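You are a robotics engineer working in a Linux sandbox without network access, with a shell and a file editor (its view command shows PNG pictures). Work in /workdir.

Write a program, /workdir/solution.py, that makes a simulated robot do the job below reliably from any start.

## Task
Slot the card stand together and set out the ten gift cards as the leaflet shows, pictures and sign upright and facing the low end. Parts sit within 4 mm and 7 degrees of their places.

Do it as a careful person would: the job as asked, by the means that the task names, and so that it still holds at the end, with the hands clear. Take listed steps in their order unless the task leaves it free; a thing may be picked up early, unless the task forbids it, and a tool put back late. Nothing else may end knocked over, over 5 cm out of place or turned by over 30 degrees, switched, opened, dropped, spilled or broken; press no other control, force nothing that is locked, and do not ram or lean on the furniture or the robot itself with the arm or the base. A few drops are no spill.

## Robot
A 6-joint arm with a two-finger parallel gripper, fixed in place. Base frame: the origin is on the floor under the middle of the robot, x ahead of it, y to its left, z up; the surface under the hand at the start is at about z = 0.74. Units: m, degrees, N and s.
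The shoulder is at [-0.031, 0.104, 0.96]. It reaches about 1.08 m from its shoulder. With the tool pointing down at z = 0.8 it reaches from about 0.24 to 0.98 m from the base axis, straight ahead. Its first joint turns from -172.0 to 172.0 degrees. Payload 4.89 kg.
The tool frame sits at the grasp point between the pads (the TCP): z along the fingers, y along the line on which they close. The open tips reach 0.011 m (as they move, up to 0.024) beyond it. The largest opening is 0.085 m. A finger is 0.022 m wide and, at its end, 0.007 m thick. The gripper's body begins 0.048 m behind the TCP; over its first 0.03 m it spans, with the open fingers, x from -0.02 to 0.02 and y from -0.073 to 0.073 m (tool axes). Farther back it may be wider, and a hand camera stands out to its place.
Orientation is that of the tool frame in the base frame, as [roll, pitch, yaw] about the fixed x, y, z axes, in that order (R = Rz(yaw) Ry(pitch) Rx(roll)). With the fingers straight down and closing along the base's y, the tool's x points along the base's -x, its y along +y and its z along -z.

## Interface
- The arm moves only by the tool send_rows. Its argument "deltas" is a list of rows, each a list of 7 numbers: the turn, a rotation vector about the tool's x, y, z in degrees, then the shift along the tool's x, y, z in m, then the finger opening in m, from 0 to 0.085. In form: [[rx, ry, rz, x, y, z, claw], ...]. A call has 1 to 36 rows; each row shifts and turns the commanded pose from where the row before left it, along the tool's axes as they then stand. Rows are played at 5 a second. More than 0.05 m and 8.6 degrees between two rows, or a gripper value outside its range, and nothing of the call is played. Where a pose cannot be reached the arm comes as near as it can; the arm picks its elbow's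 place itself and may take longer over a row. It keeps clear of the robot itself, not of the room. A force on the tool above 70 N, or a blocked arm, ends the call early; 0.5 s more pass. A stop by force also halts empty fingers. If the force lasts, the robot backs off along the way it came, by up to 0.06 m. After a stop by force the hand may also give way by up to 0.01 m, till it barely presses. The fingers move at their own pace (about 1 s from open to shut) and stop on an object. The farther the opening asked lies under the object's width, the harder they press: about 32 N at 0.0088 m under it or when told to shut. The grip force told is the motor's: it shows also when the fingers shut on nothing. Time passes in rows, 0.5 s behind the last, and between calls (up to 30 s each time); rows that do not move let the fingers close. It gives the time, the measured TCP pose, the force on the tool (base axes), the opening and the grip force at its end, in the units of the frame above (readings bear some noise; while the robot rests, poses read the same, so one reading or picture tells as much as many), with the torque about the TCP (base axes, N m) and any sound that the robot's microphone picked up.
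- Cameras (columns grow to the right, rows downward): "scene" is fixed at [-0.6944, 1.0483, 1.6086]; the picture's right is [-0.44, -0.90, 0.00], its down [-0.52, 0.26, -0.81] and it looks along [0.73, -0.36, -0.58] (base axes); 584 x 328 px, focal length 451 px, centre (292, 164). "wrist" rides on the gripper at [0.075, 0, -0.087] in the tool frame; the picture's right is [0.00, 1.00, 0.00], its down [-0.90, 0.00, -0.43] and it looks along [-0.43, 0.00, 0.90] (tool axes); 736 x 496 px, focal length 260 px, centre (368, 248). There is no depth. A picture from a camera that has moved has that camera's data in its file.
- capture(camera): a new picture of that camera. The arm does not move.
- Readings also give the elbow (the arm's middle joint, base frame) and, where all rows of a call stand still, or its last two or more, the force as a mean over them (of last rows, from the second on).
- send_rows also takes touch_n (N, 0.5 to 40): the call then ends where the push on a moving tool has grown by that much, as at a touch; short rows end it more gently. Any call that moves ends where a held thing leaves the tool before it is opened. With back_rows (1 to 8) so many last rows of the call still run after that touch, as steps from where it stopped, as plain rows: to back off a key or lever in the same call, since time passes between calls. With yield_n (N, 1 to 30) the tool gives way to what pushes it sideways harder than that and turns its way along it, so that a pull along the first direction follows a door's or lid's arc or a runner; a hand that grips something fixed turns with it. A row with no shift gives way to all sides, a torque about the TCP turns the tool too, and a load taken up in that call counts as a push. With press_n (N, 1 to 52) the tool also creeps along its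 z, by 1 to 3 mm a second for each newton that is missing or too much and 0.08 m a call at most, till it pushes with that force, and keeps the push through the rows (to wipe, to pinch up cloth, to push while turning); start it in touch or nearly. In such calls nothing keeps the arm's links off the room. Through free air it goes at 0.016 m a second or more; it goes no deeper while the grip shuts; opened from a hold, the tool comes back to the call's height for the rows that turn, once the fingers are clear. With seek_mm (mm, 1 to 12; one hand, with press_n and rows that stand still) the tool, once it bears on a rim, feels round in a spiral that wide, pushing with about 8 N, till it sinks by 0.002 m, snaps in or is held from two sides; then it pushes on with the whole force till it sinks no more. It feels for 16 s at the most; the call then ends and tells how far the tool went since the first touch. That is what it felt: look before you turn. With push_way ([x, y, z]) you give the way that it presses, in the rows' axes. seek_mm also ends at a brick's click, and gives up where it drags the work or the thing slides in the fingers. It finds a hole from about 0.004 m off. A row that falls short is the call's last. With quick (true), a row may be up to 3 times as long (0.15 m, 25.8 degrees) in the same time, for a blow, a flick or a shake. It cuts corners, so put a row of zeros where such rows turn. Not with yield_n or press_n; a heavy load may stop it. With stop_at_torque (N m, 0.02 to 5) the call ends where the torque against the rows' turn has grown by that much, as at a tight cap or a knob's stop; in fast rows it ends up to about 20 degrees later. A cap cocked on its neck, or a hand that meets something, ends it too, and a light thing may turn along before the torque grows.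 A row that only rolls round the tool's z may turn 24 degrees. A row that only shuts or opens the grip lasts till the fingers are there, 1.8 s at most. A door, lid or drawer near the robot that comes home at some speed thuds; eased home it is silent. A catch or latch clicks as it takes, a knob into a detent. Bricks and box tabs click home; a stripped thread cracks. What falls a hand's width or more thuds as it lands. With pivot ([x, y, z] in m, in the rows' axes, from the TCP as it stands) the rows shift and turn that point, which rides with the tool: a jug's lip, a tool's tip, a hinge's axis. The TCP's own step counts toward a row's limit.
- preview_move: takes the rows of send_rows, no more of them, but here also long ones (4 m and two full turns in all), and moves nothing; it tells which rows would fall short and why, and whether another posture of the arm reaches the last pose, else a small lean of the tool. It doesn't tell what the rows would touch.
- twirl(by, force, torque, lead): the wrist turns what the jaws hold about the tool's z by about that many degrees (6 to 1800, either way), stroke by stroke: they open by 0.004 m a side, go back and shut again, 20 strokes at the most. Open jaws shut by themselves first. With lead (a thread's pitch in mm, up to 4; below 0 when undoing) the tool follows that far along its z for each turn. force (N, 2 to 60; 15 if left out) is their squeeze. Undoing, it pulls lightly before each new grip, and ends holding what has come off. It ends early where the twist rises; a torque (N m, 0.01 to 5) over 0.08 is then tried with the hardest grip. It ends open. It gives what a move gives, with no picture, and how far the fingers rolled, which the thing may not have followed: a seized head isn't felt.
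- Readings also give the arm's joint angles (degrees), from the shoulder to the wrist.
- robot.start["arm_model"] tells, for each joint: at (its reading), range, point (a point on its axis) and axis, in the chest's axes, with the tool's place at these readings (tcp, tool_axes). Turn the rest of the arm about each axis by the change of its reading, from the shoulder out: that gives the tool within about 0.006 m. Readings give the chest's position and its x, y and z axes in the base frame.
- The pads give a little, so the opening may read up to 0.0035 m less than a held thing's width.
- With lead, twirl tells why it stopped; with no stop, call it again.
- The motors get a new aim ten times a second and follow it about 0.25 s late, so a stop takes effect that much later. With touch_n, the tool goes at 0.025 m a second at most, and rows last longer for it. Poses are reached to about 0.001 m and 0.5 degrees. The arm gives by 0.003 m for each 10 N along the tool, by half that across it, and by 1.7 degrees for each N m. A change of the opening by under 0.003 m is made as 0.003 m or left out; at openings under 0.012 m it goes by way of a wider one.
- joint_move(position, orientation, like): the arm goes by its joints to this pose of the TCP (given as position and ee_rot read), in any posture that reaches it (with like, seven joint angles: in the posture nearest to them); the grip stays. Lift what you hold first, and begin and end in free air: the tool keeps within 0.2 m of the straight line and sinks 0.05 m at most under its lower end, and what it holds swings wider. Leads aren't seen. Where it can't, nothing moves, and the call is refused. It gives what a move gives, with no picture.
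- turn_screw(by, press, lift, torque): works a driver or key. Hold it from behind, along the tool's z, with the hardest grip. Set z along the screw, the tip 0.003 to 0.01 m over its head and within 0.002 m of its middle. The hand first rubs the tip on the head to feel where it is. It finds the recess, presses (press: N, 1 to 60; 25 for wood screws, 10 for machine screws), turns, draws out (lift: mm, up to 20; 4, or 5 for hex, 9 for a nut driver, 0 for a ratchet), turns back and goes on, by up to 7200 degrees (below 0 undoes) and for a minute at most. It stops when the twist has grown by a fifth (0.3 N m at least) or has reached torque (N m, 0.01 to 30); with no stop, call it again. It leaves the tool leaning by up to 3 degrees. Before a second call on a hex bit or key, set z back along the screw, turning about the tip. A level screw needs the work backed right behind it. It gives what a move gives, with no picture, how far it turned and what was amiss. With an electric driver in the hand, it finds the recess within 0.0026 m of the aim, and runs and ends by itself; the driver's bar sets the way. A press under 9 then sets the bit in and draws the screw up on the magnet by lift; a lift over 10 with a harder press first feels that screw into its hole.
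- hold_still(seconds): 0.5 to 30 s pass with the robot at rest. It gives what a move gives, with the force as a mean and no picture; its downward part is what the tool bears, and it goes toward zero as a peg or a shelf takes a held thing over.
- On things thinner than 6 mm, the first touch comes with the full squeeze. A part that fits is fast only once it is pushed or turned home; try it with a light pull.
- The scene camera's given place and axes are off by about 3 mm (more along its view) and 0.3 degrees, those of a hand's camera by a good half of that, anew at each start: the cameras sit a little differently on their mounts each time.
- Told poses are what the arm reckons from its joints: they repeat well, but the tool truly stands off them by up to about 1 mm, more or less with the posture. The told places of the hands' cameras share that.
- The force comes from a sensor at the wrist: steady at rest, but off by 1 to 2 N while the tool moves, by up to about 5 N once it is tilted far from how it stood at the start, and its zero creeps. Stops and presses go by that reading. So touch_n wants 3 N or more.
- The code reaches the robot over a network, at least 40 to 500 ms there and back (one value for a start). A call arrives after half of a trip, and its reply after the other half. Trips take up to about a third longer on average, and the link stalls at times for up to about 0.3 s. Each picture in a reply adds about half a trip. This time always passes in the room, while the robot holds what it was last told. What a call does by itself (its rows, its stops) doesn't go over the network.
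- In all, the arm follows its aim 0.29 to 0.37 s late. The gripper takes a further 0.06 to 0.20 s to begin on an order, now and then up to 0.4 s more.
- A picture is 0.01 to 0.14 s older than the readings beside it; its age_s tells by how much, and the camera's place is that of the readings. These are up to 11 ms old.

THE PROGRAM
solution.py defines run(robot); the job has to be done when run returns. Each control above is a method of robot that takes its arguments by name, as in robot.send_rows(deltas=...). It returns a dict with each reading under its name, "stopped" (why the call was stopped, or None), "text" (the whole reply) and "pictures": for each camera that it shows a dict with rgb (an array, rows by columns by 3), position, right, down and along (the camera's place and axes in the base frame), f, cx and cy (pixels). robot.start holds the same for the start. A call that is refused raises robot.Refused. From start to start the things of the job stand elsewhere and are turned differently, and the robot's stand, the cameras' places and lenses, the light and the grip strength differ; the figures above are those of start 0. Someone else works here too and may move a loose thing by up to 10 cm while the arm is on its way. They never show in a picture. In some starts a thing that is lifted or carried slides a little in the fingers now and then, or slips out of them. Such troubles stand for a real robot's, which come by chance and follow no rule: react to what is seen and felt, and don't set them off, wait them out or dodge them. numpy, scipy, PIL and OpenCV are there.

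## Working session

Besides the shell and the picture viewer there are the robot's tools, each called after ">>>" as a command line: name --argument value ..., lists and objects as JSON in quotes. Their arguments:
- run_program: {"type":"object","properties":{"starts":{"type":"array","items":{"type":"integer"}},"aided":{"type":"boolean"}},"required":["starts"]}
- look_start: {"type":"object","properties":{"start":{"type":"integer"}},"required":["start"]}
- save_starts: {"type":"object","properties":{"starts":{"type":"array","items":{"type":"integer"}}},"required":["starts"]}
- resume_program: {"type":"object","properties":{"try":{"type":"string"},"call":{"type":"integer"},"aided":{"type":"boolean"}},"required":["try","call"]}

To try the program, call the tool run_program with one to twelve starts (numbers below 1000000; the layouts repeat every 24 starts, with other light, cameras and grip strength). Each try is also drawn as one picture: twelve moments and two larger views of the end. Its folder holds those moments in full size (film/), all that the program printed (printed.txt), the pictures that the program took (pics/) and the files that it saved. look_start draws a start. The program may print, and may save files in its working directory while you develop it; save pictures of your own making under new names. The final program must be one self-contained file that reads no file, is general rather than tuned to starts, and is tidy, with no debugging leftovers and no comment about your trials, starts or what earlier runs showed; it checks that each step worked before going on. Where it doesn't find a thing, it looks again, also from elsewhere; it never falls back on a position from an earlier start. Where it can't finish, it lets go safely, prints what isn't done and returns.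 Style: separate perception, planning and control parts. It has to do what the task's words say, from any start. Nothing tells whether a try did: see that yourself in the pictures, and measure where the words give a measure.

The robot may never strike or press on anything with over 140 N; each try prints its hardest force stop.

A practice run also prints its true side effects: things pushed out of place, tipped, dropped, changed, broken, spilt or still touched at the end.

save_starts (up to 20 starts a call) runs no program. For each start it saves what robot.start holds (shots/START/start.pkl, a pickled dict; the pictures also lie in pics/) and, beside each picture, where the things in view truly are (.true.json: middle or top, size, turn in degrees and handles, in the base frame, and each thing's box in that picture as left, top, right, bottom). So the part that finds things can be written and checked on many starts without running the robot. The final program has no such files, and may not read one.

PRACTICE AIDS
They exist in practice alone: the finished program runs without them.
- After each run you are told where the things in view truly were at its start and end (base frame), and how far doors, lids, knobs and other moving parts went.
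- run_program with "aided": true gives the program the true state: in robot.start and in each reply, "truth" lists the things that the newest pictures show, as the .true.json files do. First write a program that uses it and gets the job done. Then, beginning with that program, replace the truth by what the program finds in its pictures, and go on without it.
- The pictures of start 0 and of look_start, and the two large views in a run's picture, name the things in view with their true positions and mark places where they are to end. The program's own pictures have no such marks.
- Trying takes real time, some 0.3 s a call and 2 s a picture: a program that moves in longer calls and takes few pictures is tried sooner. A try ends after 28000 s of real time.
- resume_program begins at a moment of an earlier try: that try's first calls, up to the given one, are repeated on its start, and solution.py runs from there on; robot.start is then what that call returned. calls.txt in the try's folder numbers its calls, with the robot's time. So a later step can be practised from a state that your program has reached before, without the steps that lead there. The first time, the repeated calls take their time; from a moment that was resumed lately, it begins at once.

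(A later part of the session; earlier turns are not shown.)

View /workdir/view/scene0.png

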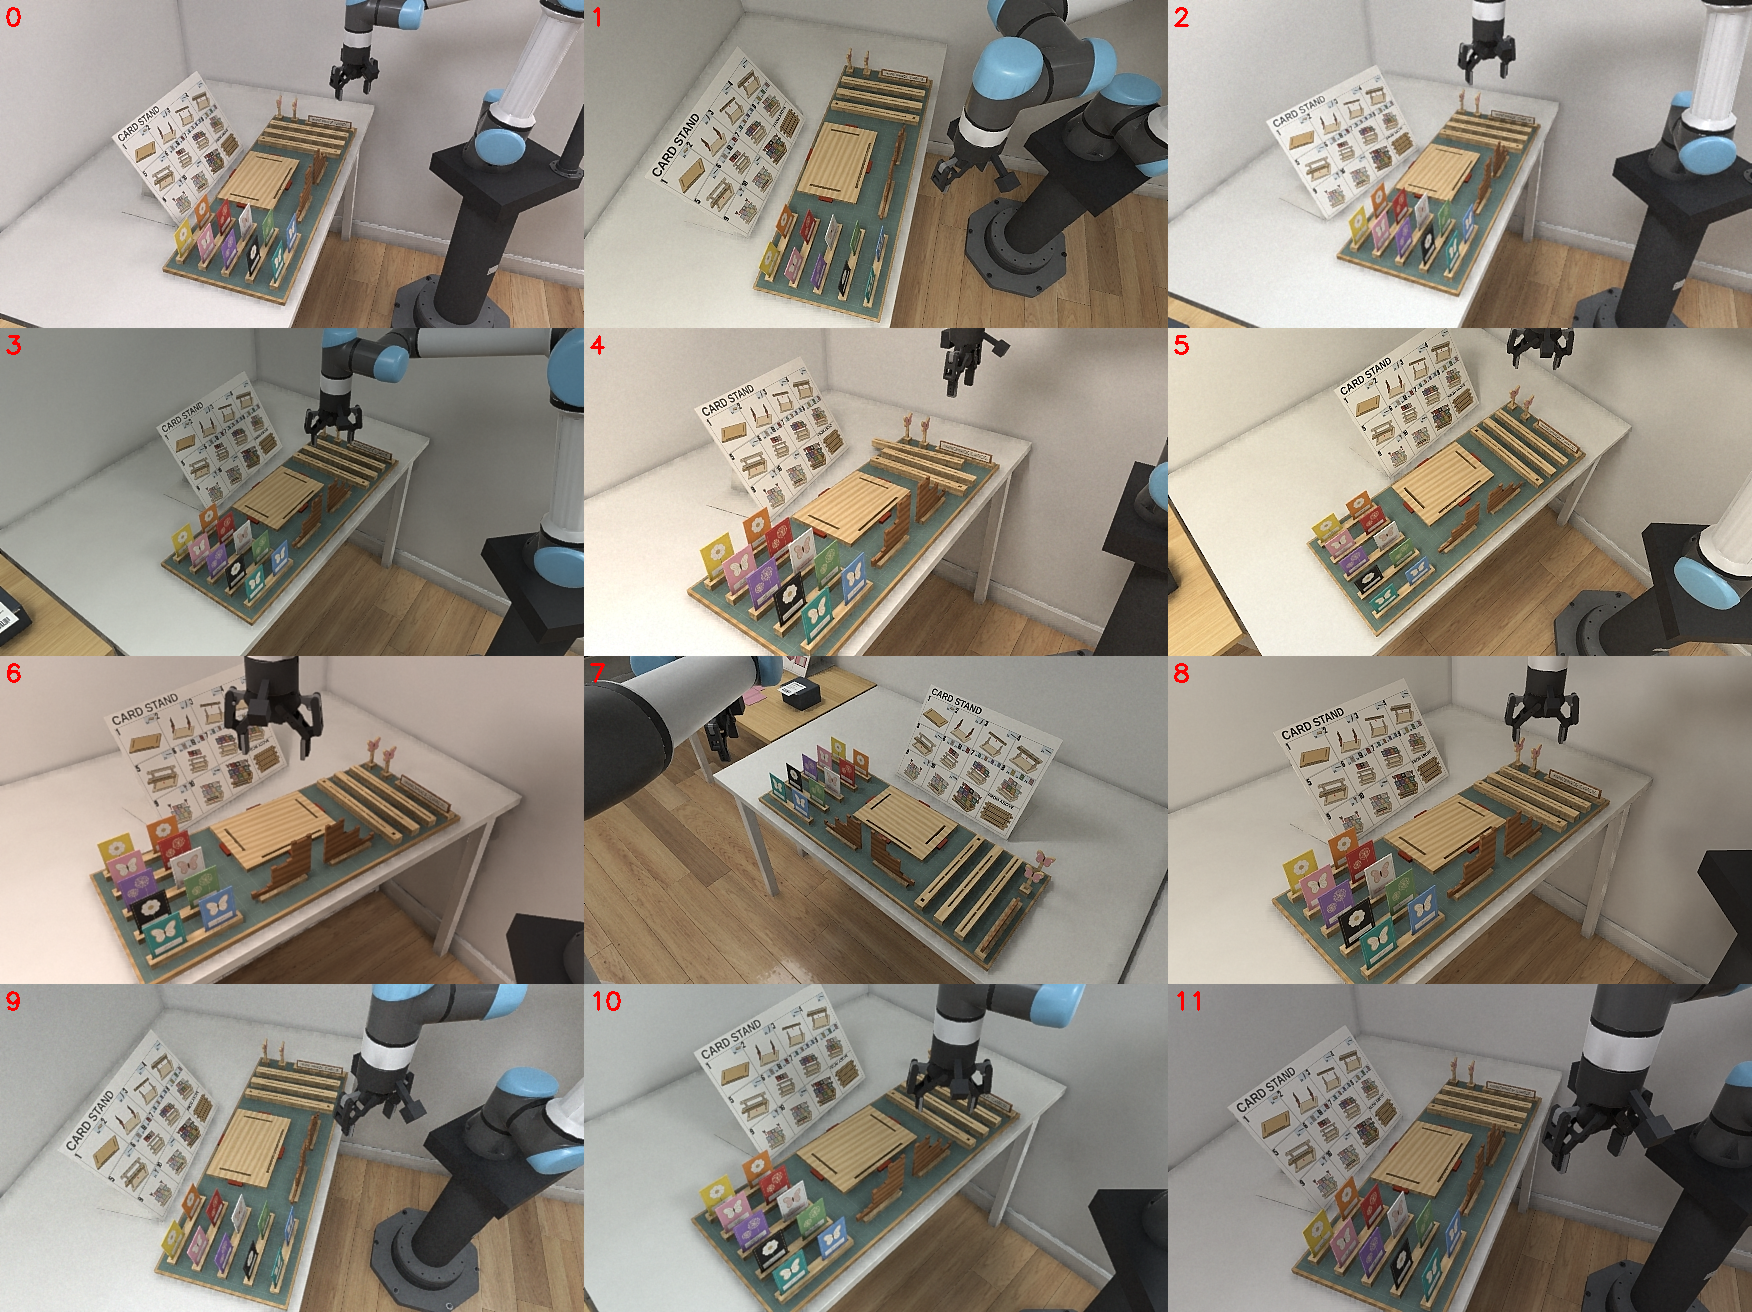

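View /workdir/view/scene1.png

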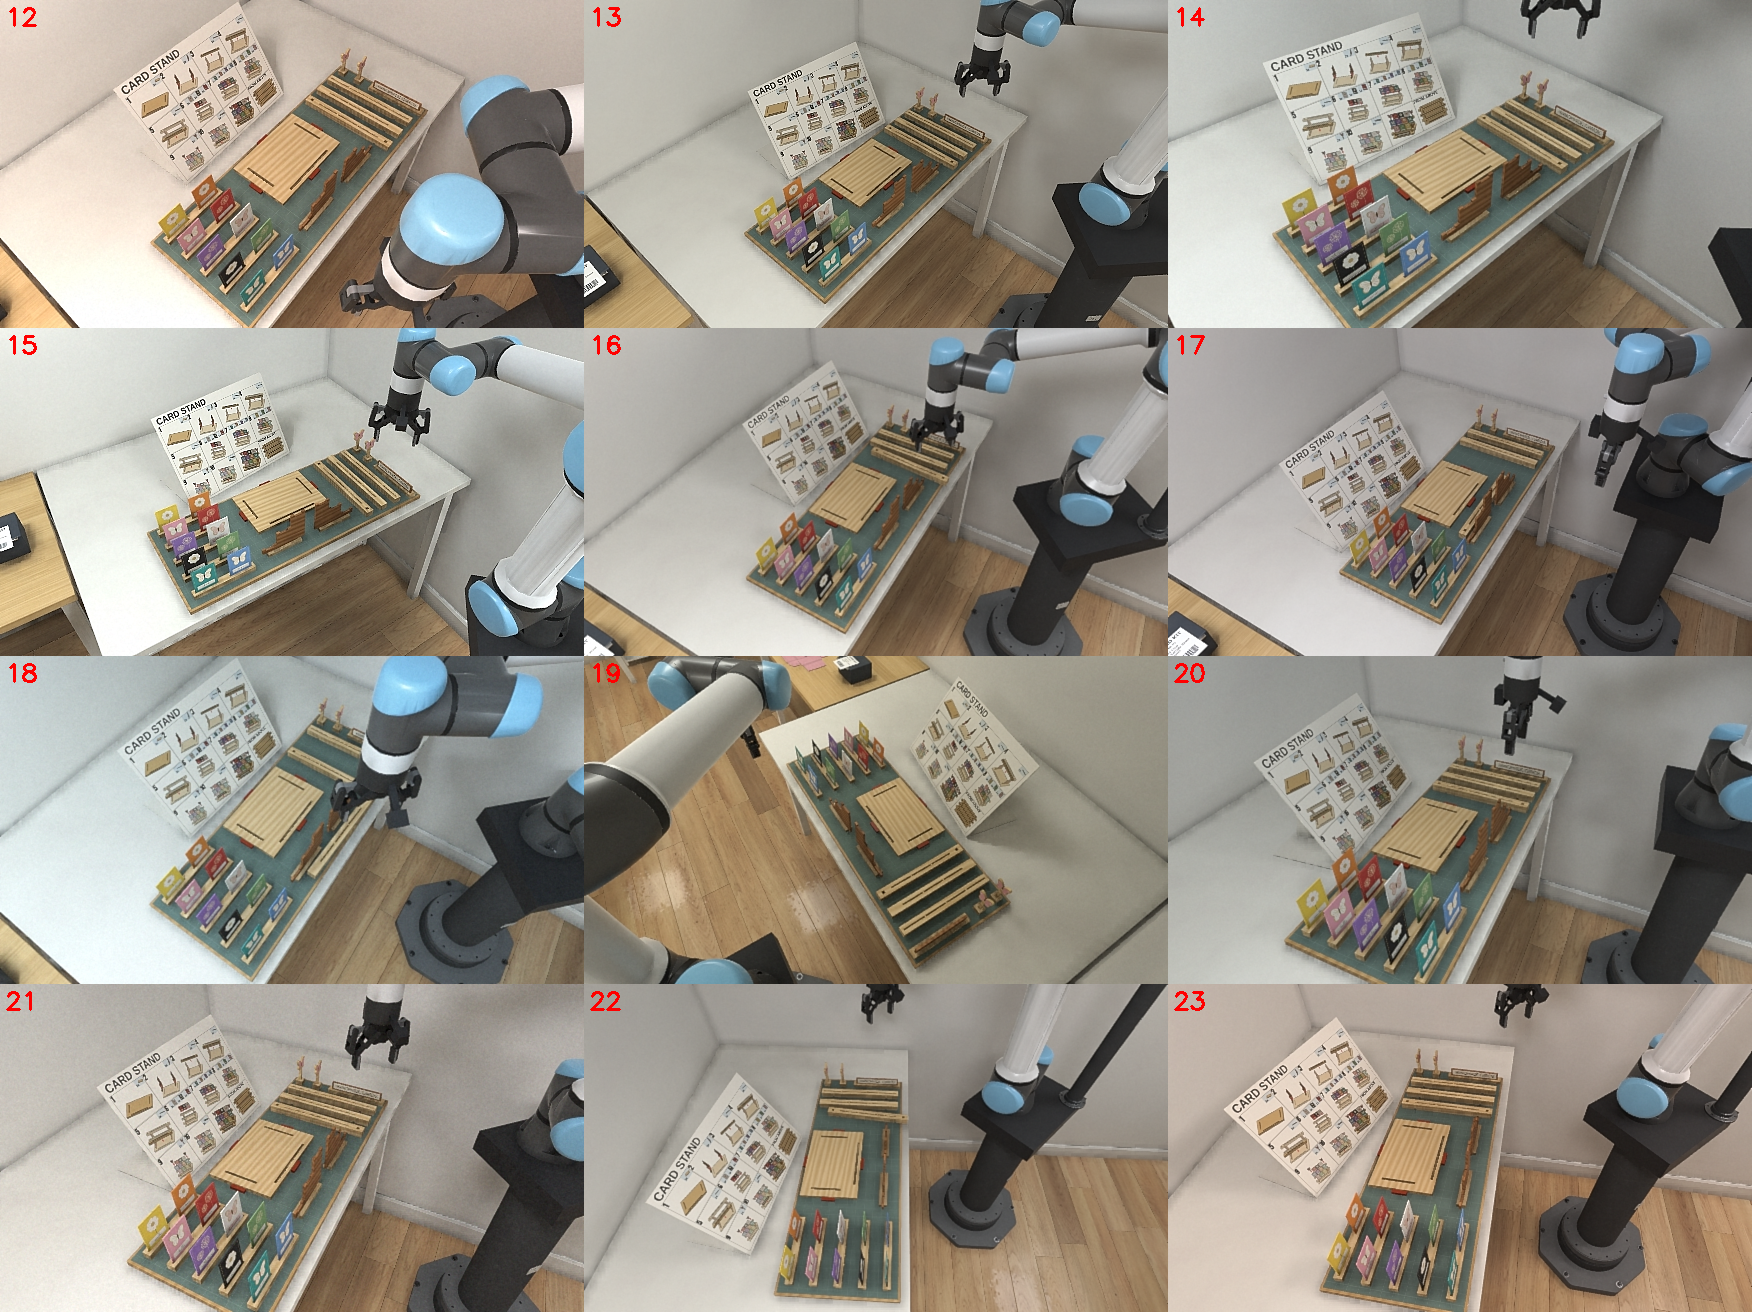

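View /workdir/view/wrist0.png

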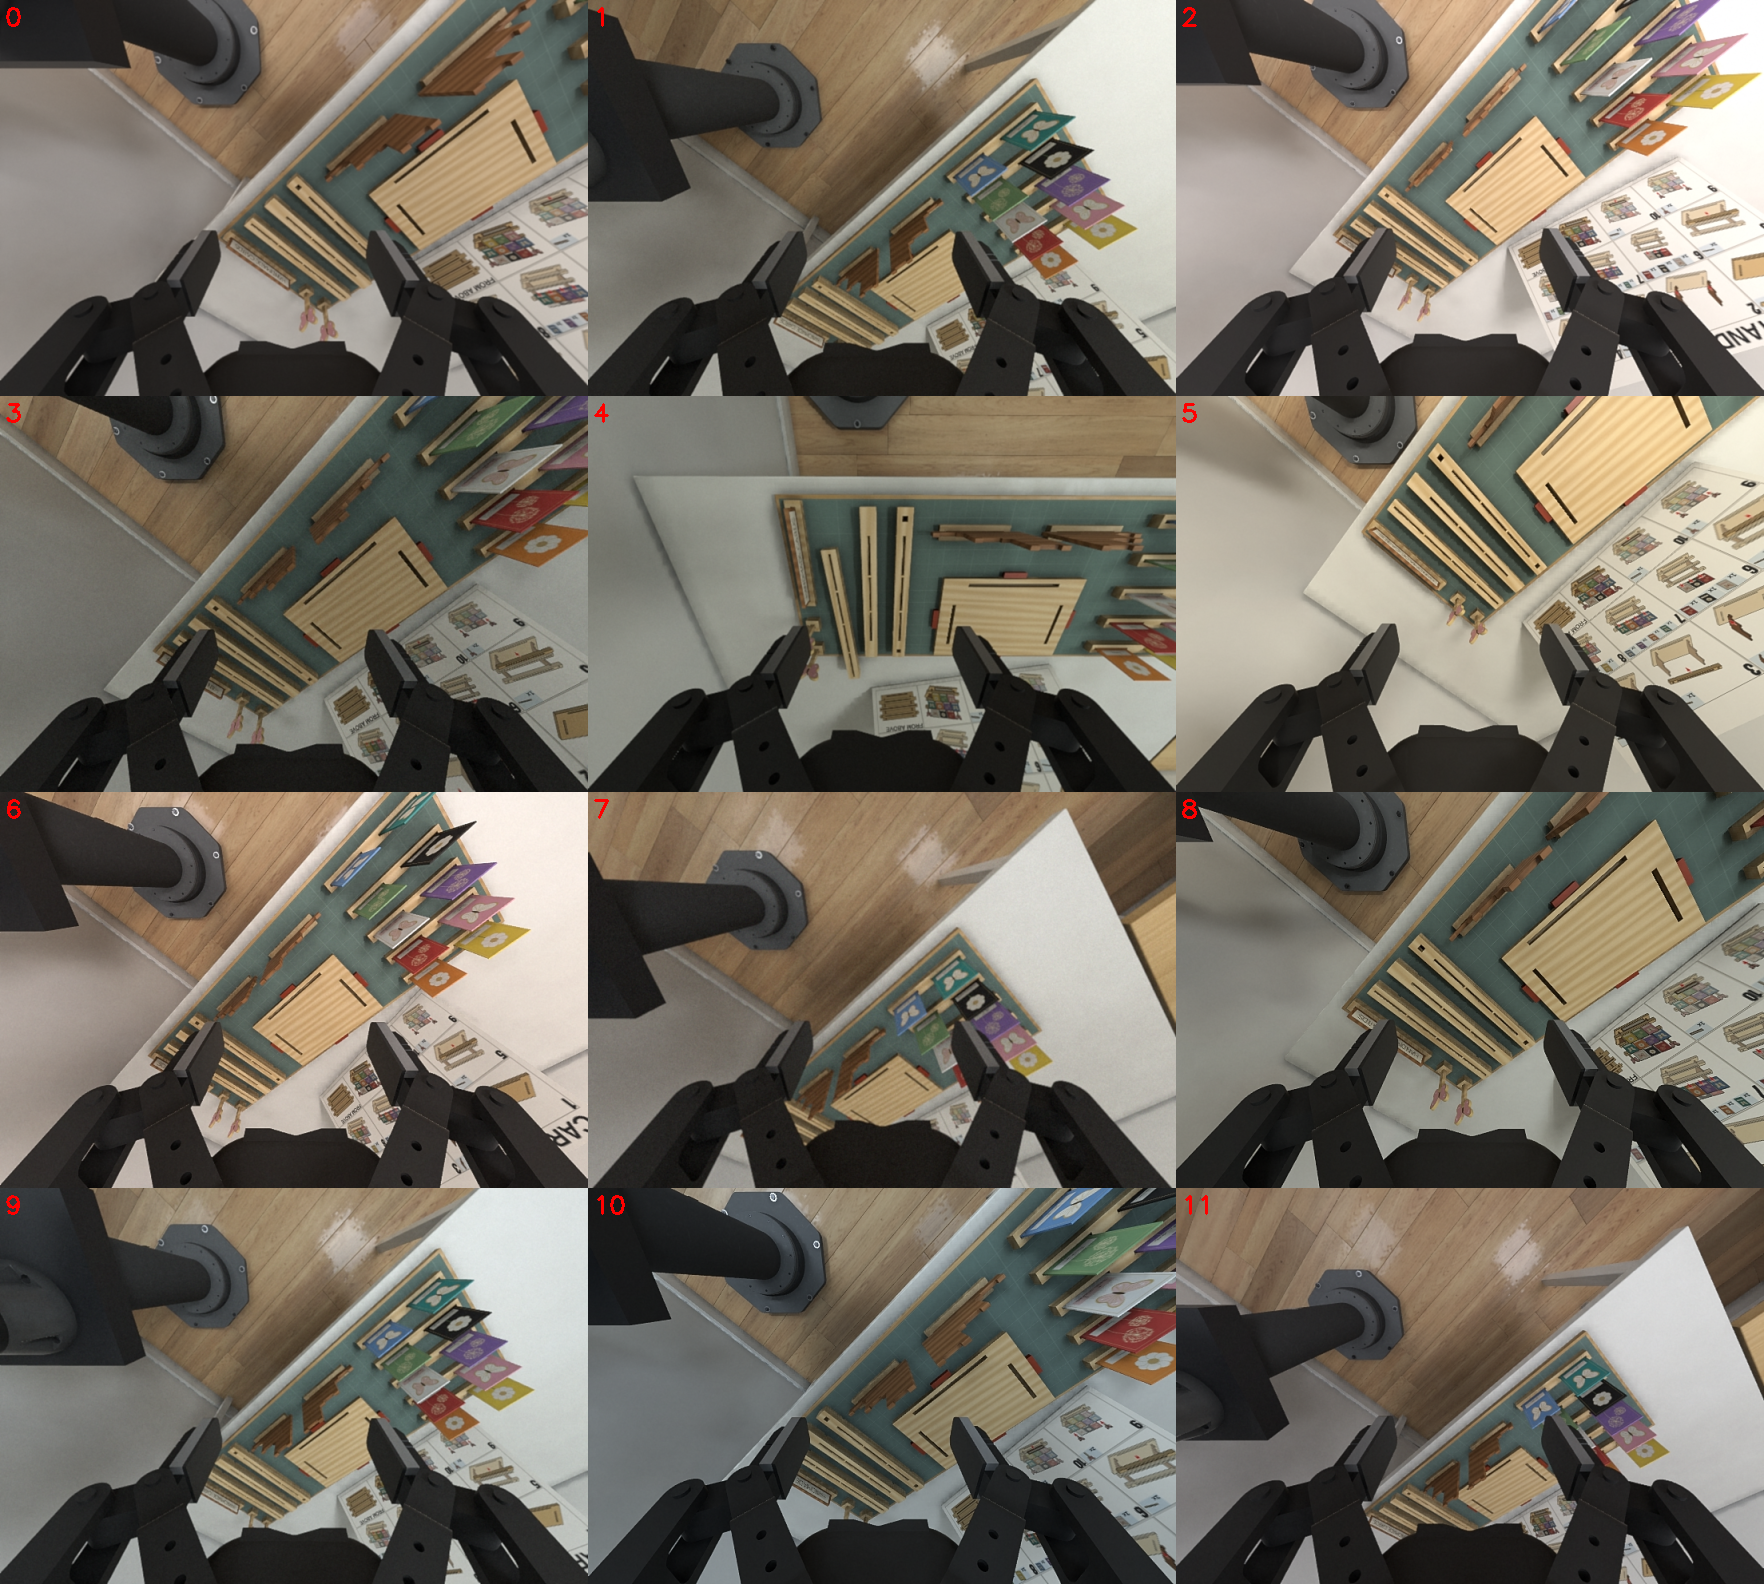

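```bash
cd /workdir; cat > tab.py <<'E'
import json,numpy as np
for s in range(24):
    T={}
    for cam in ('scene','wrist'):
        for t in json.load(open(f'shots/{s}/pics/000_{cam}.true.json'))['things']:
            T[(t['name'],tuple(t['centre']))]=t
    T=list(T.values())
    ref=[t for t in T if t['name']=='blue gift card'][0]
    a=np.radians(ref['yaw']); R=np.array([[np.cos(a),np.sin(a)],[-np.sin(a),np.cos(a)]])
    o=np.array(ref['centre'][:2])
    print(s,'blue',ref['centre'],ref['yaw'],len(T))
    print('   ',' | '.join(f"{t['name'].split()[0]} {(R@(np.array(t['centre'][:2])-o)*1000).round().astype(int)} {t['centre'][2]} {(t['yaw']-ref['yaw']+180)%360-180:.0f}" for t in T if s==0 or 'card' not in t['name']))
E
python3 tab.py
```

```text
0 blue [0.034, 0.692, 0.802] -45.0 16
    stepped [147  17] 0.814 -90 | stepped [323  16] 0.814 90 | three [491 122] 0.765 90 | four [547 122] 0.765 90 | socket [436 122] 0.765 90 | pink [-100  186] 0.802 0 | green [ 0 62] 0.802 0 | yellow [-100  248] 0.802 0 | blue [0 0] 0.802 0 | purple [-100  124] 0.802 0 | orange [  1 248] 0.802 0 | teal [-100    1] 0.802 0 | red [  1 186] 0.802 0 | black [-100   62] 0.802 0 | white [  0 124] 0.802 0 | stand [605  59] 0.775 -90
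1 blue [0.105, 0.692, 0.802] -45.0 16
    stepped [147  17] 0.814 -90 | stepped [323  16] 0.814 90 | three [491 122] 0.765 90 | four [547 122] 0.765 90 | socket [436 122] 0.765 90 | stand [605  59] 0.775 -90
2 blue [0.07, 0.656, 0.802] -45.0 16
    stepped [146  16] 0.814 -90 | stepped [322  17] 0.814 90 | three [491 122] 0.765 90 | four [546 122] 0.765 90 | socket [434 122] 0.765 90 | stand [605  60] 0.775 -90
3 blue [0.176, 0.692, 0.802] -45.0 16
    stepped [146  16] 0.814 -90 | stepped [323  16] 0.814 90 | three [491 122] 0.765 90 | four [547 121] 0.765 90 | socket [435 121] 0.765 90 | stand [605  59] 0.775 -90
4 blue [0.513, 0.565, 0.802] -90.0 16
    stepped [147  17] 0.814 -90 | stepped [323  17] 0.814 90 | three [491 122] 0.765 90 | four [543 185] 0.765 -85 | socket [435 122] 0.765 90 | stand [605  60] 0.775 -90
5 blue [-0.001, 0.727, 0.802] -45.0 16
    stepped [147  17] 0.814 -90 | stepped [322  17] 0.814 90 | three [491 122] 0.765 90 | four [547 122] 0.765 90 | socket [434 122] 0.765 90 | stand [605  60] 0.775 -90
6 blue [0.07, 0.656, 0.802] -45.0 16
    stepped [146  16] 0.814 -90 | stepped [322  17] 0.814 90 | three [491 122] 0.765 90 | four [546 122] 0.765 90 | socket [434 122] 0.765 90 | stand [605  60] 0.775 -90
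7 blue [0.14, 0.656, 0.802] -45.0 16
    stepped [147  17] 0.814 -90 | stepped [322  17] 0.814 90 | three [491 122] 0.765 90 | four [547 122] 0.765 90 | socket [435 122] 0.765 90 | stand [605  60] 0.775 -90
8 blue [-0.001, 0.727, 0.802] -45.0 16
    stepped [147  17] 0.814 -90 | stepped [322  17] 0.814 90 | three [491 122] 0.765 90 | four [547 122] 0.765 90 | socket [434 122] 0.765 90 | stand [605  60] 0.775 -90
9 blue [0.105, 0.621, 0.802] -45.0 16
    stepped [147  17] 0.814 -90 | stepped [323  16] 0.814 90 | three [491 122] 0.765 90 | four [547 122] 0.765 90 | socket [435 122] 0.765 90 | stand [605  59] 0.775 -90
10 blue [0.034, 0.692, 0.802] -45.0 16
    stepped [147  17] 0.814 -90 | stepped [323  16] 0.814 90 | three [491 122] 0.765 90 | four [547 122] 0.765 90 | socket [436 122] 0.765 90 | stand [605  59] 0.775 -90
11 blue [0.07, 0.727, 0.802] -45.0 16
    stepped [146  16] 0.814 -90 | stepped [322  17] 0.814 90 | three [491 122] 0.765 90 | four [547 121] 0.765 90 | socket [434 122] 0.765 90 | stand [605  60] 0.775 -90
12 blue [0.176, 0.692, 0.802] -45.0 16
    stepped [146  16] 0.814 -90 | stepped [323  16] 0.814 90 | three [491 122] 0.765 90 | four [547 121] 0.765 90 | socket [435 121] 0.765 90 | stand [605  59] 0.775 -90
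13 blue [-0.001, 0.727, 0.802] -45.0 16
    stepped [147  17] 0.814 -90 | stepped [322  17] 0.814 90 | three [491 122] 0.765 90 | four [547 122] 0.765 90 | socket [434 122] 0.765 90 | stand [605  60] 0.775 -90
14 blue [0.07, 0.727, 0.802] -45.0 16
    stepped [146  16] 0.814 -90 | stepped [322  17] 0.814 90 | three [491 122] 0.765 90 | four [547 121] 0.765 90 | socket [434 122] 0.765 90 | stand [605  60] 0.775 -90
15 blue [0.07, 0.727, 0.802] -45.0 16
    stepped [146  16] 0.814 -90 | stepped [322  17] 0.814 90 | three [491 122] 0.765 90 | four [547 121] 0.765 90 | socket [434 122] 0.765 90 | stand [605  60] 0.775 -90
16 blue [-0.001, 0.657, 0.802] -45.0 16
    stepped [148  16] 0.814 -90 | stepped [323  16] 0.814 90 | three [491 121] 0.765 90 | four [547 122] 0.765 90 | socket [443  92] 0.765 -93 | stand [605  59] 0.775 -90
17 blue [0.464, 0.565, 0.802] -90.0 16
    stepped [147  16] 0.814 -90 | stepped [323  16] 0.814 90 | three [491 121] 0.765 90 | four [547 121] 0.765 90 | socket [239  46] 0.765 -179 | stand [605  59] 0.775 -90
18 blue [-0.001, 0.727, 0.802] -45.0 16
    stepped [147  17] 0.814 -90 | stepped [322  17] 0.814 90 | three [265 -19] 0.765 -2 | four [547 122] 0.765 90 | socket [434 122] 0.765 90 | stand [605  60] 0.775 -90
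19 blue [0.463, 0.515, 0.802] -90.0 16
    stepped [147  17] 0.814 -90 | stepped [323  17] 0.814 90 | three [491 122] 0.765 90 | four [547 122] 0.765 90 | socket [435 122] 0.765 90 | stand [605  60] 0.775 -90
20 blue [0.513, 0.565, 0.802] -90.0 16
    stepped [147  17] 0.814 -90 | stepped [323  17] 0.814 90 | three [491 122] 0.765 90 | four [547 122] 0.765 90 | socket [435 122] 0.765 90 | stand [605  60] 0.775 -90
21 blue [-0.001, 0.727, 0.802] -45.0 16
    stepped [147  17] 0.814 -90 | stepped [322  17] 0.814 90 | three [491 122] 0.765 90 | four [547 122] 0.765 90 | socket [434 122] 0.765 90 | stand [605  60] 0.775 -90
22 blue [-0.001, 0.657, 0.802] -45.0 16
    stepped [148  16] 0.814 -90 | stepped [323  16] 0.814 90 | three [491 121] 0.765 90 | four [547 122] 0.765 90 | socket [441  84] 0.765 -95 | stand [605  59] 0.775 -90
23 blue [0.034, 0.692, 0.802] -45.0 16
    stepped [147  17] 0.814 -90 | stepped [323  16] 0.814 90 | three [491 122] 0.765 90 | four [547 122] 0.765 90 | socket [436 122] 0.765 90 | stand [605  59] 0.775 -90
```

```bash
cd /workdir; mkdir -p dev; cat > dev/lib0.py <<'E'
import numpy as np, pickle, cv2, time
from scipy.spatial.transform import Rotation as Rot
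def rot_of(r): return Rot.from_euler('xyz', r['ee_rot'], degrees=True).as_matrix()
class Arm:
    def __init__(s, robot):
        s.robot=robot; s.last=robot.start; s.claw=min(0.085,robot.start['grip_width']); s.n=0
    @property
    def p(s): return np.array(s.last['position'],float)
    @property
    def R(s): return rot_of(s.last)
    def rows(s,p0,R0,p1,R1,step=0.04,turn=8.0):
        rv=Rot.from_matrix(R0.T@R1).as_rotvec()
        n=int(max(1,np.ceil(np.linalg.norm(p1-p0)/step),np.ceil(np.degrees(np.linalg.norm(rv))/turn)))
        out=[];R=R0
        for i in range(n):
            d=R.T@((p1-p0)/n)
            out.append([*np.degrees(rv/n),*d,s.claw]); R=R@Rot.from_rotvec(rv/n).as_matrix()
        return [[float(v) for v in r] for r in out]
    def go(s,p,R=None,step=0.04,turn=8.0,**kw):
        R=s.R if R is None else R
        rows=s.rows(s.p,s.R,np.array(p,float),R,step,turn)
        for i in range(0,len(rows),36):
            s.last=s.robot.send_rows(deltas=rows[i:i+36],**kw)
            if s.last['stopped']: print('STOP',s.last['stopped']); break
        e=s.p-p; a=np.degrees(Rot.from_matrix(R.T@s.R).as_rotvec())
        print('go err mm',(e*1000).round(1),'deg',a.round(2),'j',s.last['joint angles'],'t',s.last['clock'],'F',s.last['wrist_force'])
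        return s.last
    def grip(s,w,n=1):
        s.claw=w
        s.last=s.robot.send_rows(deltas=[[0,0,0,0,0,0,w]]*n)
        print('grip',w,s.last['grip_width'],s.last['grip_force'],s.last['wrist_force'])
    def shot(s,name,cam='wrist'):
        r=s.robot.capture(camera=cam)
        pic=dict(r['pictures'][cam]); pic['tcp']=s.p; pic['R']=s.R; pic['grip']=s.last['grip_width']; pic['truth']=r.get('truth')
        pickle.dump(pic,open(f'{name}.pkl','wb'))
        return pic
def Rz(a): return Rot.from_euler('z',a,degrees=True).as_matrix()
def down(yaw): return Rz(yaw)@np.diag([1.,-1,-1])
CAM_P=np.array([0.075,0,-0.087]); t=np.arctan2(0.4289,0.9033)
CAM_R=np.array([[0,1,0],[-np.cos(t),0,-np.sin(t)],[-np.sin(t),0,np.cos(t)]]).T
def tool_for_cam(eye,target,downdir):
    z=np.array(target,float)-eye; z/=np.linalg.norm(z)
    y=np.array(downdir,float); y-=z*(y@z); y/=np.linalg.norm(y); x=np.cross(y,z)
    R=np.stack([x,y,z],1)@CAM_R.T
    return np.array(eye)-R@CAM_P,R
class Frame:
    def __init__(s,o,yaw): s.o=np.array([o[0],o[1],0.]); s.yaw=yaw; s.R=Rz(yaw)
    def p(s,x,y,z): return s.o+s.R@np.array([x,y,z])/1000
    def d(s,x,y,z): return s.R@np.array([x,y,z],float)
    def down(s,a): return down(s.yaw+a)
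E
cat > dev/leafpos.py <<'E'
import pickle,numpy as np
def ray(s,u,v):
    p=pickle.load(open(f'shots/{s}/start.pkl','rb'))['pictures']['scene']
    return p['position'],p['along']+p['right']*(u-p['cx'])/p['f']+p['down']*(v-p['cy'])/p['f']
blue={7:(0.14,0.656),6:(0.07,0.656),1:(0.105,0.692),14:(0.07,0.727)}
a=np.radians(-45);R=np.array([[np.cos(a),np.sin(a),0],[-np.sin(a),np.cos(a),0],[0,0,1]])
obs={'TL':{7:(930-584,680-656),6:(104,708-656),1:(645-584,181),14:(1262-1168,63)},'TR':{7:(1063-584,740-656),1:(738-584,47),14:(1440-1168,12)},'BR':{7:(1010-584,837-656),1:(803-584,121),14:(1456-1168,119)}}
for k,o in obs.items():
    A=np.zeros((3,3));b=np.zeros(3)
    for s,(u,v) in o.items():
        c,d=ray(s,u,v);c=R@(c-np.array([*blue[s],0]));d=R@d;d/=np.linalg.norm(d)
        M=np.eye(3)-np.outer(d,d);A+=M;b+=M@c
    print(k,np.linalg.solve(A,b).round(3))
E
python3 dev/leafpos.py
```

```text
TL [-0.004  0.56   0.969]
TR [0.471 0.529 0.96 ]
BR [0.454 0.403 0.664]
```

```bash
cd /workdir; cat dev/lib0.py > solution.py; cat >> solution.py <<'E'
def run(robot):
    a=Arm(robot); F=Frame((0.034,0.692),-45)
    print(robot.start['text'])
    a.go(F.p(240,100,1020),F.down(-90))
    print(a.last['text']); print(a.last.keys())
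    a.shot('over')
    k=0
    nrm=np.array([0,-0.72,0.69]); up=np.array([0,0.69,0.72])
    c=np.array([235,440,855.])
    for v,us in ((110,(80,235,390)),(10,(390,235,80)),(-40,(80,235,390))):
        for u in us:
            tgt=c+up*v; tgt[0]=u
            eye=tgt+nrm*(175 if v>0 else 175)
            p,R=tool_for_cam(F.p(*eye),F.p(*tgt),F.d(0,1,0))
            a.go(p,R); a.shot(f'leaf{k}'); k+=1
    a.go(F.p(240,100,1020),F.down(-90))
E
```

```text
(no output)
```

>>> run_program --starts '[0]' --aided true

```text
start 0: the program ran to its end; ended at 33 s after 21 calls; force stops 0; side effects: none; picture: runs/004_start0/film.png
truly, at the start (base frame, m): stepped side middle [0.15, 0.6, 0.814], turned -135.0 degrees; stepped side middle [0.274, 0.475, 0.814], turned 45.0 degrees; three slot rail middle [0.467, 0.431, 0.765], turned 45.0 degrees; four slot rail middle [0.507, 0.391, 0.765], turned 45.0 degrees; socket rail middle [0.428, 0.47, 0.765], turned 45.0 degrees; pink gift card middle [0.095, 0.894, 0.802], turned -45.0 degrees; green gift card middle [0.078, 0.736, 0.802], turned -45.0 degrees; yellow gift card middle [0.139, 0.938, 0.802], turned -45.0 degrees; blue gift card middle [0.034, 0.692, 0.802], turned -45.0 degrees; purple gift card middle [0.051, 0.85, 0.802], turned -45.0 degrees; orange gift card middle [0.21, 0.867, 0.802], turned -45.0 degrees; teal gift card middle [-0.036, 0.763, 0.802], turned -45.0 degrees; red gift card middle [0.166, 0.823, 0.802], turned -45.0 degrees; black gift card middle [0.007, 0.806, 0.802], turned -45.0 degrees; white gift card middle [0.122, 0.78, 0.802], turned -45.0 degrees; stand sign middle [0.504, 0.306, 0.775], turned -135.0 degrees
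truly, at the end (base frame, m): stepped side middle [0.15, 0.6, 0.814], turned -135.0 degrees; stepped side middle [0.274, 0.475, 0.814], turned 45.0 degrees; three slot rail middle [0.467, 0.431, 0.765], turned 45.0 degrees; four slot rail middle [0.507, 0.391, 0.765], turned 45.0 degrees; socket rail middle [0.428, 0.47, 0.765], turned 45.0 degrees; pink gift card middle [0.095, 0.894, 0.802], turned -45.0 degrees; green gift card middle [0.078, 0.736, 0.802], turned -45.0 degrees; yellow gift card middle [0.139, 0.938, 0.802], turned -45.0 degrees; blue gift card middle [0.034, 0.692, 0.802], turned -45.0 degrees; purple gift card middle [0.051, 0.85, 0.802], turned -45.0 degrees; orange gift card middle [0.21, 0.867, 0.802], turned -45.0 degrees; teal gift card middle [-0.036, 0.763, 0.802], turned -45.0 degrees; red gift card middle [0.166, 0.823, 0.802], turned -45.0 degrees; black gift card middle [0.007, 0.806, 0.802], turned -45.0 degrees; white gift card middle [0.122, 0.78, 0.802], turned -45.0 degrees; stand sign middle [0.504, 0.306, 0.775], turned -135.0 degrees
clock: 0.0
position: [0.2802, 0.3727, 1.0118]
ee_rot: [-180.0, -0.1, 180.0]
wrist_force: [0.0, 0.0, 0.0]
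torque: [0.0, 0.0, 0.0]
grip_width: 0.0851
grip_force: 0.2
joint angles: [41.4, -8.0, 0.0, 116.9, 108.9, 90.0, 41.4]
elbow: [0.0111, -0.0339, 1.3812]
chest position: [-0.0001, -0.0, 0.96]
chest axes: [[1.0, 0.0, 0.0], [0.0, 1.0, 0.0], [0.0, 0.0, 1.0]]
go err mm [0.1 0.4 0.1] deg [ 0.1  0.1 -0.2] j [57.9, 19.0, 0.0, 85.7, 104.5, 90.1, 12.7] t 2.0 F [0.2, -0.4, -0.5]
clock: 2.0
position: [0.2745, 0.5934, 1.0201]
ee_rot: [-179.9, -0.1, -134.8]
wrist_force: [0.2, -0.4, -0.5]
torque: [0.05, 0.02, 0.01]
grip_width: 0.0851
grip_force: 0.2
joint angles: [57.9, 19.0, 0.0, 85.7, 104.5, 90.1, 12.7]
elbow: [0.1269, 0.1209, 1.362]
joints allow a turn about the tool's z of: [160.0, -180.0]
chest position: [0.0, -0.0, 0.96]
chest axes: [[1.0, 0.0001, -0.0001], [-0.0001, 1.0, 0.0], [0.0001, 0.0, 1.0]]
dict_keys(['stopped', 'text', 'clock', 'position', 'ee_rot', 'wrist_force', 'torque', 'grip_width', 'grip_force', 'joint angles', 'elbow', "joints allow a turn about the tool's z of", 'chest position', 'chest axes', 'truth', 'pictures'])
go err mm [ -40.  -100.3    4.6] deg [-0.24  4.82  0.2 ] j [62.0, 70.5, 0.0, 3.3, 89.2, 94.3, 16.6] t 5.5 F [-0.9, -0.2, -0.7]
go err mm [-123.     5.6    3.5] deg [-0.27  3.62  0.1 ] j [60.5, 71.9, 0.0, 1.1, 89.7, 94.3, 15.0] t 8.1 F [-1.0, -1.5, -0.2]
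go err mm [-0.4 -0.3  0.5] deg [-0.14 -0.08 -0.09] j [43.9, 68.1, 0.0, 11.2, 100.1, 89.5, -1.1] t 11.2 F [-1.9, -0.9, 0.2]
go err mm [ 0.9  0.5 -0.4] deg [ 0.06  0.02 -0.09] j [43.8, 51.8, 0.0, 53.6, 126.2, 89.6, -1.2] t 14.3 F [-1.2, -0.6, -0.7]
go err mm [ 0.3  0.3 -1. ] deg [0.24 0.02 0.37] j [54.7, 58.3, 0.0, 41.3, 120.0, 93.7, 9.5] t 16.7 F [0.0, -0.4, -0.3]
go err mm [ 6.9 -9.6  1. ] deg [-0.2  -0.28 -0.  ] j [63.8, 77.3, 0.0, 2.8, 100.2, 96.5, 17.6] t 19.9 F [-0.5, -1.0, -0.7]
go err mm [ 0.2  0.5 -0.4] deg [-0.16 -0.08  0.09] j [65.2, 66.3, 0.0, 30.6, 116.7, 97.0, 19.0] t 22.8 F [-0.1, -0.8, 0.1]
go err mm [-0.9  0.5  1.6] deg [ 0.23  0.02 -0.19] j [55.2, 53.9, 0.0, 54.8, 129.2, 93.8, 9.3] t 26.3 F [-0.5, -0.7, -0.8]
go err mm [ 1.  -0.9 -1.1] deg [-0.44  0.02 -0.09] j [43.6, 48.4, 0.0, 65.6, 134.8, 89.1, -1.4] t 28.7 F [-1.2, -0.6, -0.9]
go err mm [-1.3  2.2 -0.4] deg [0.1 0.  0.1] j [58.1, 19.1, 0.0, 85.7, 104.7, 90.1, 13.2] t 33.1 F [0.4, 0.0, -0.4]
```

```bash
cd /workdir; ls -R runs/004_start0 | head -60; cat runs/004_start0/calls.txt | head -20; python3 -c "
import pickle,cv2,numpy as np,glob
D='runs/004_start0/'
fs=sorted(glob.glob(D+'**/leaf*.pkl',recursive=True));print(fs)
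ims=[pickle.load(open(f,'rb'))['rgb'][::-1,::-1,::-1] for f in fs]
cv2.imwrite('view/leaf.png',np.vstack([np.hstack(ims[i:i+3]) for i in (0,3,6)]))
"
```

```text
runs/004_start0:
calls.txt
film
film.png
leaf0.pkl
leaf1.pkl
leaf2.pkl
leaf3.pkl
leaf4.pkl
leaf5.pkl
leaf6.pkl
leaf7.pkl
leaf8.pkl
over.pkl
pics
printed.txt
solution.py

runs/004_start0/film:
00_0s.png
01_5s.png
02_5s.png
03_11s.png
04_11s.png
05_17s.png
06_17s.png
07_23s.png
08_23s.png
09_29s.png
10_29s.png
11_33s.png

runs/004_start0/pics:
000_scene.json
000_scene.png
000_wrist.json
000_wrist.png
002_wrist.json
002_wrist.png
005_wrist.json
005_wrist.png
007_wrist.json
007_wrist.png
010_wrist.json
010_wrist.png
012_wrist.json
012_wrist.png
015_wrist.json
015_wrist.png
017_wrist.json
017_wrist.png
020_wrist.json
020_wrist.png
022_wrist.json
022_wrist.png
025_wrist.json
025_wrist.png
1 2.0 s send_rows
2 2.5 s capture
3 5.5 s send_rows
4 5.8 s capture
5 8.1 s send_rows
6 8.5 s capture
7 11.2 s send_rows
8 11.6 s capture
9 14.3 s send_rows
10 14.6 s capture
11 16.7 s send_rows
12 17.1 s capture
13 19.9 s send_rows
14 20.4 s capture
15 22.8 s send_rows
16 23.3 s capture
17 26.3 s send_rows
18 26.7 s capture
19 28.7 s send_rows
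20 29.2 s capture
['runs/004_start0/leaf0.pkl', 'runs/004_start0/leaf1.pkl', 'runs/004_start0/leaf2.pkl', 'runs/004_start0/leaf3.pkl', 'runs/004_start0/leaf4.pkl', 'runs/004_start0/leaf5.pkl', 'runs/004_start0/leaf6.pkl', 'runs/004_start0/leaf7.pkl', 'runs/004_start0/leaf8.pkl']
```

View /workdir/view/leaf.png

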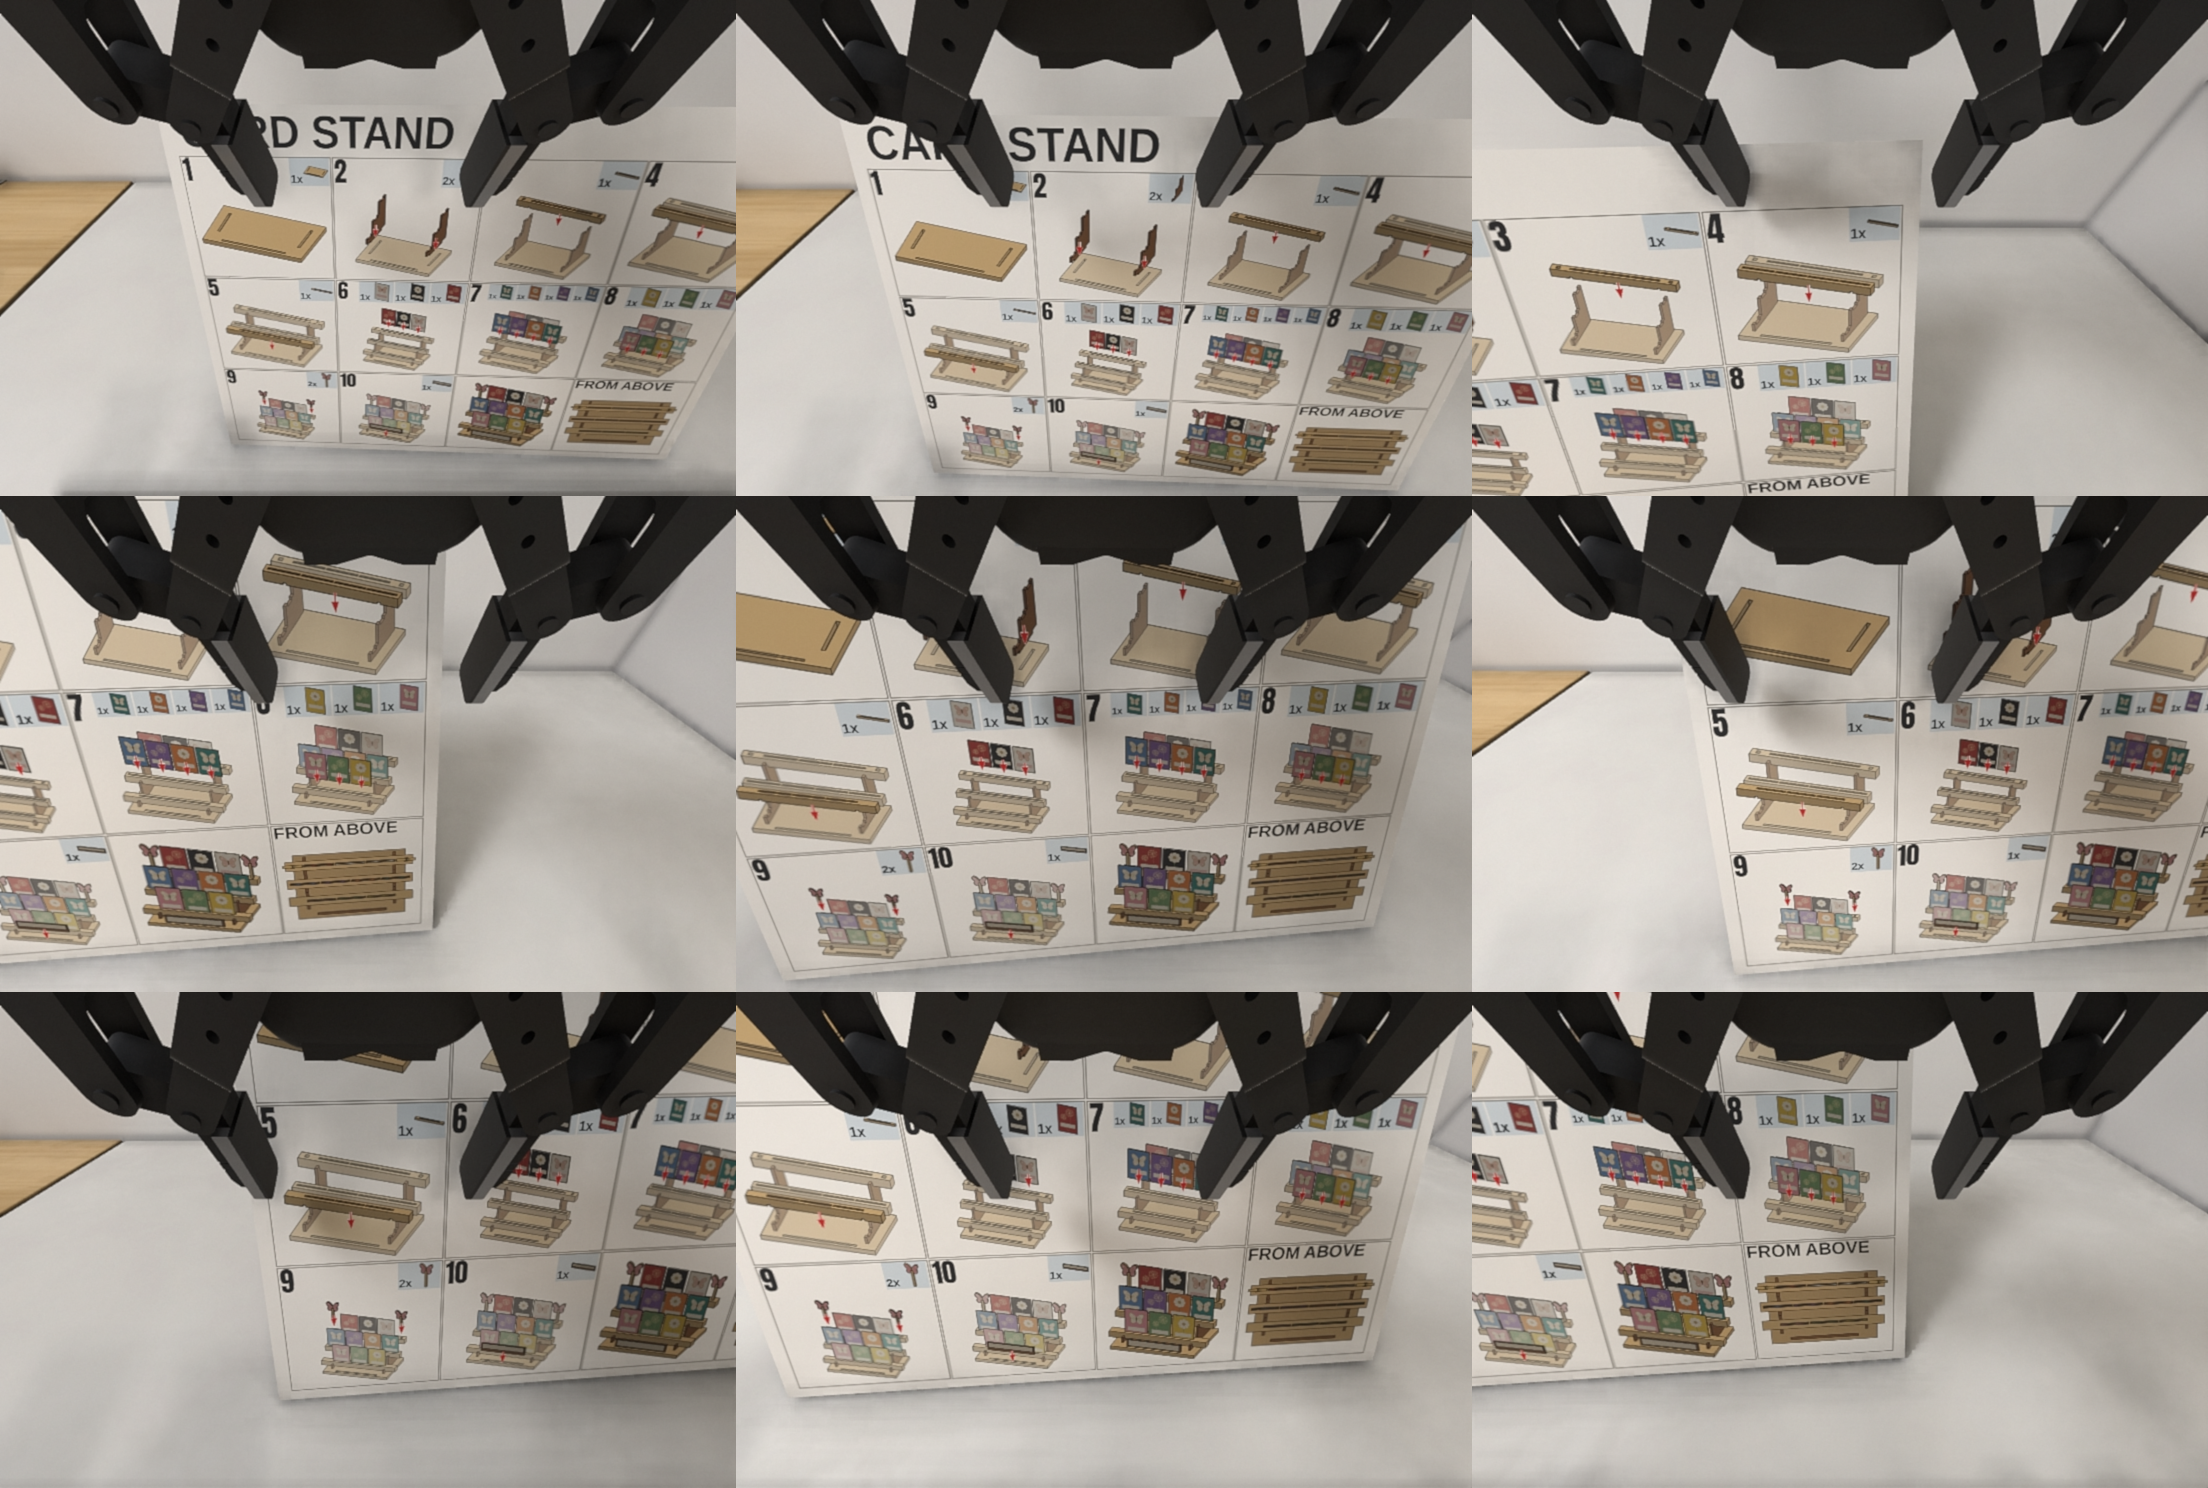

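```bash
cd /workdir; python3 -c "
import pickle,cv2,numpy as np,glob
D='runs/004_start0/'
L=lambda k:pickle.load(open(D+f'leaf{k}.pkl','rb'))['rgb'][::-1,::-1,::-1]
z=lambda im,s:cv2.convertScaleAbs(cv2.resize(im,None,fx=s,fy=s,interpolation=cv2.INTER_CUBIC),alpha=1.4)
cv2.imwrite('view/a.png',z(L(4)[190:480,150:700],3.3))
"
```

```text
(no output)
```

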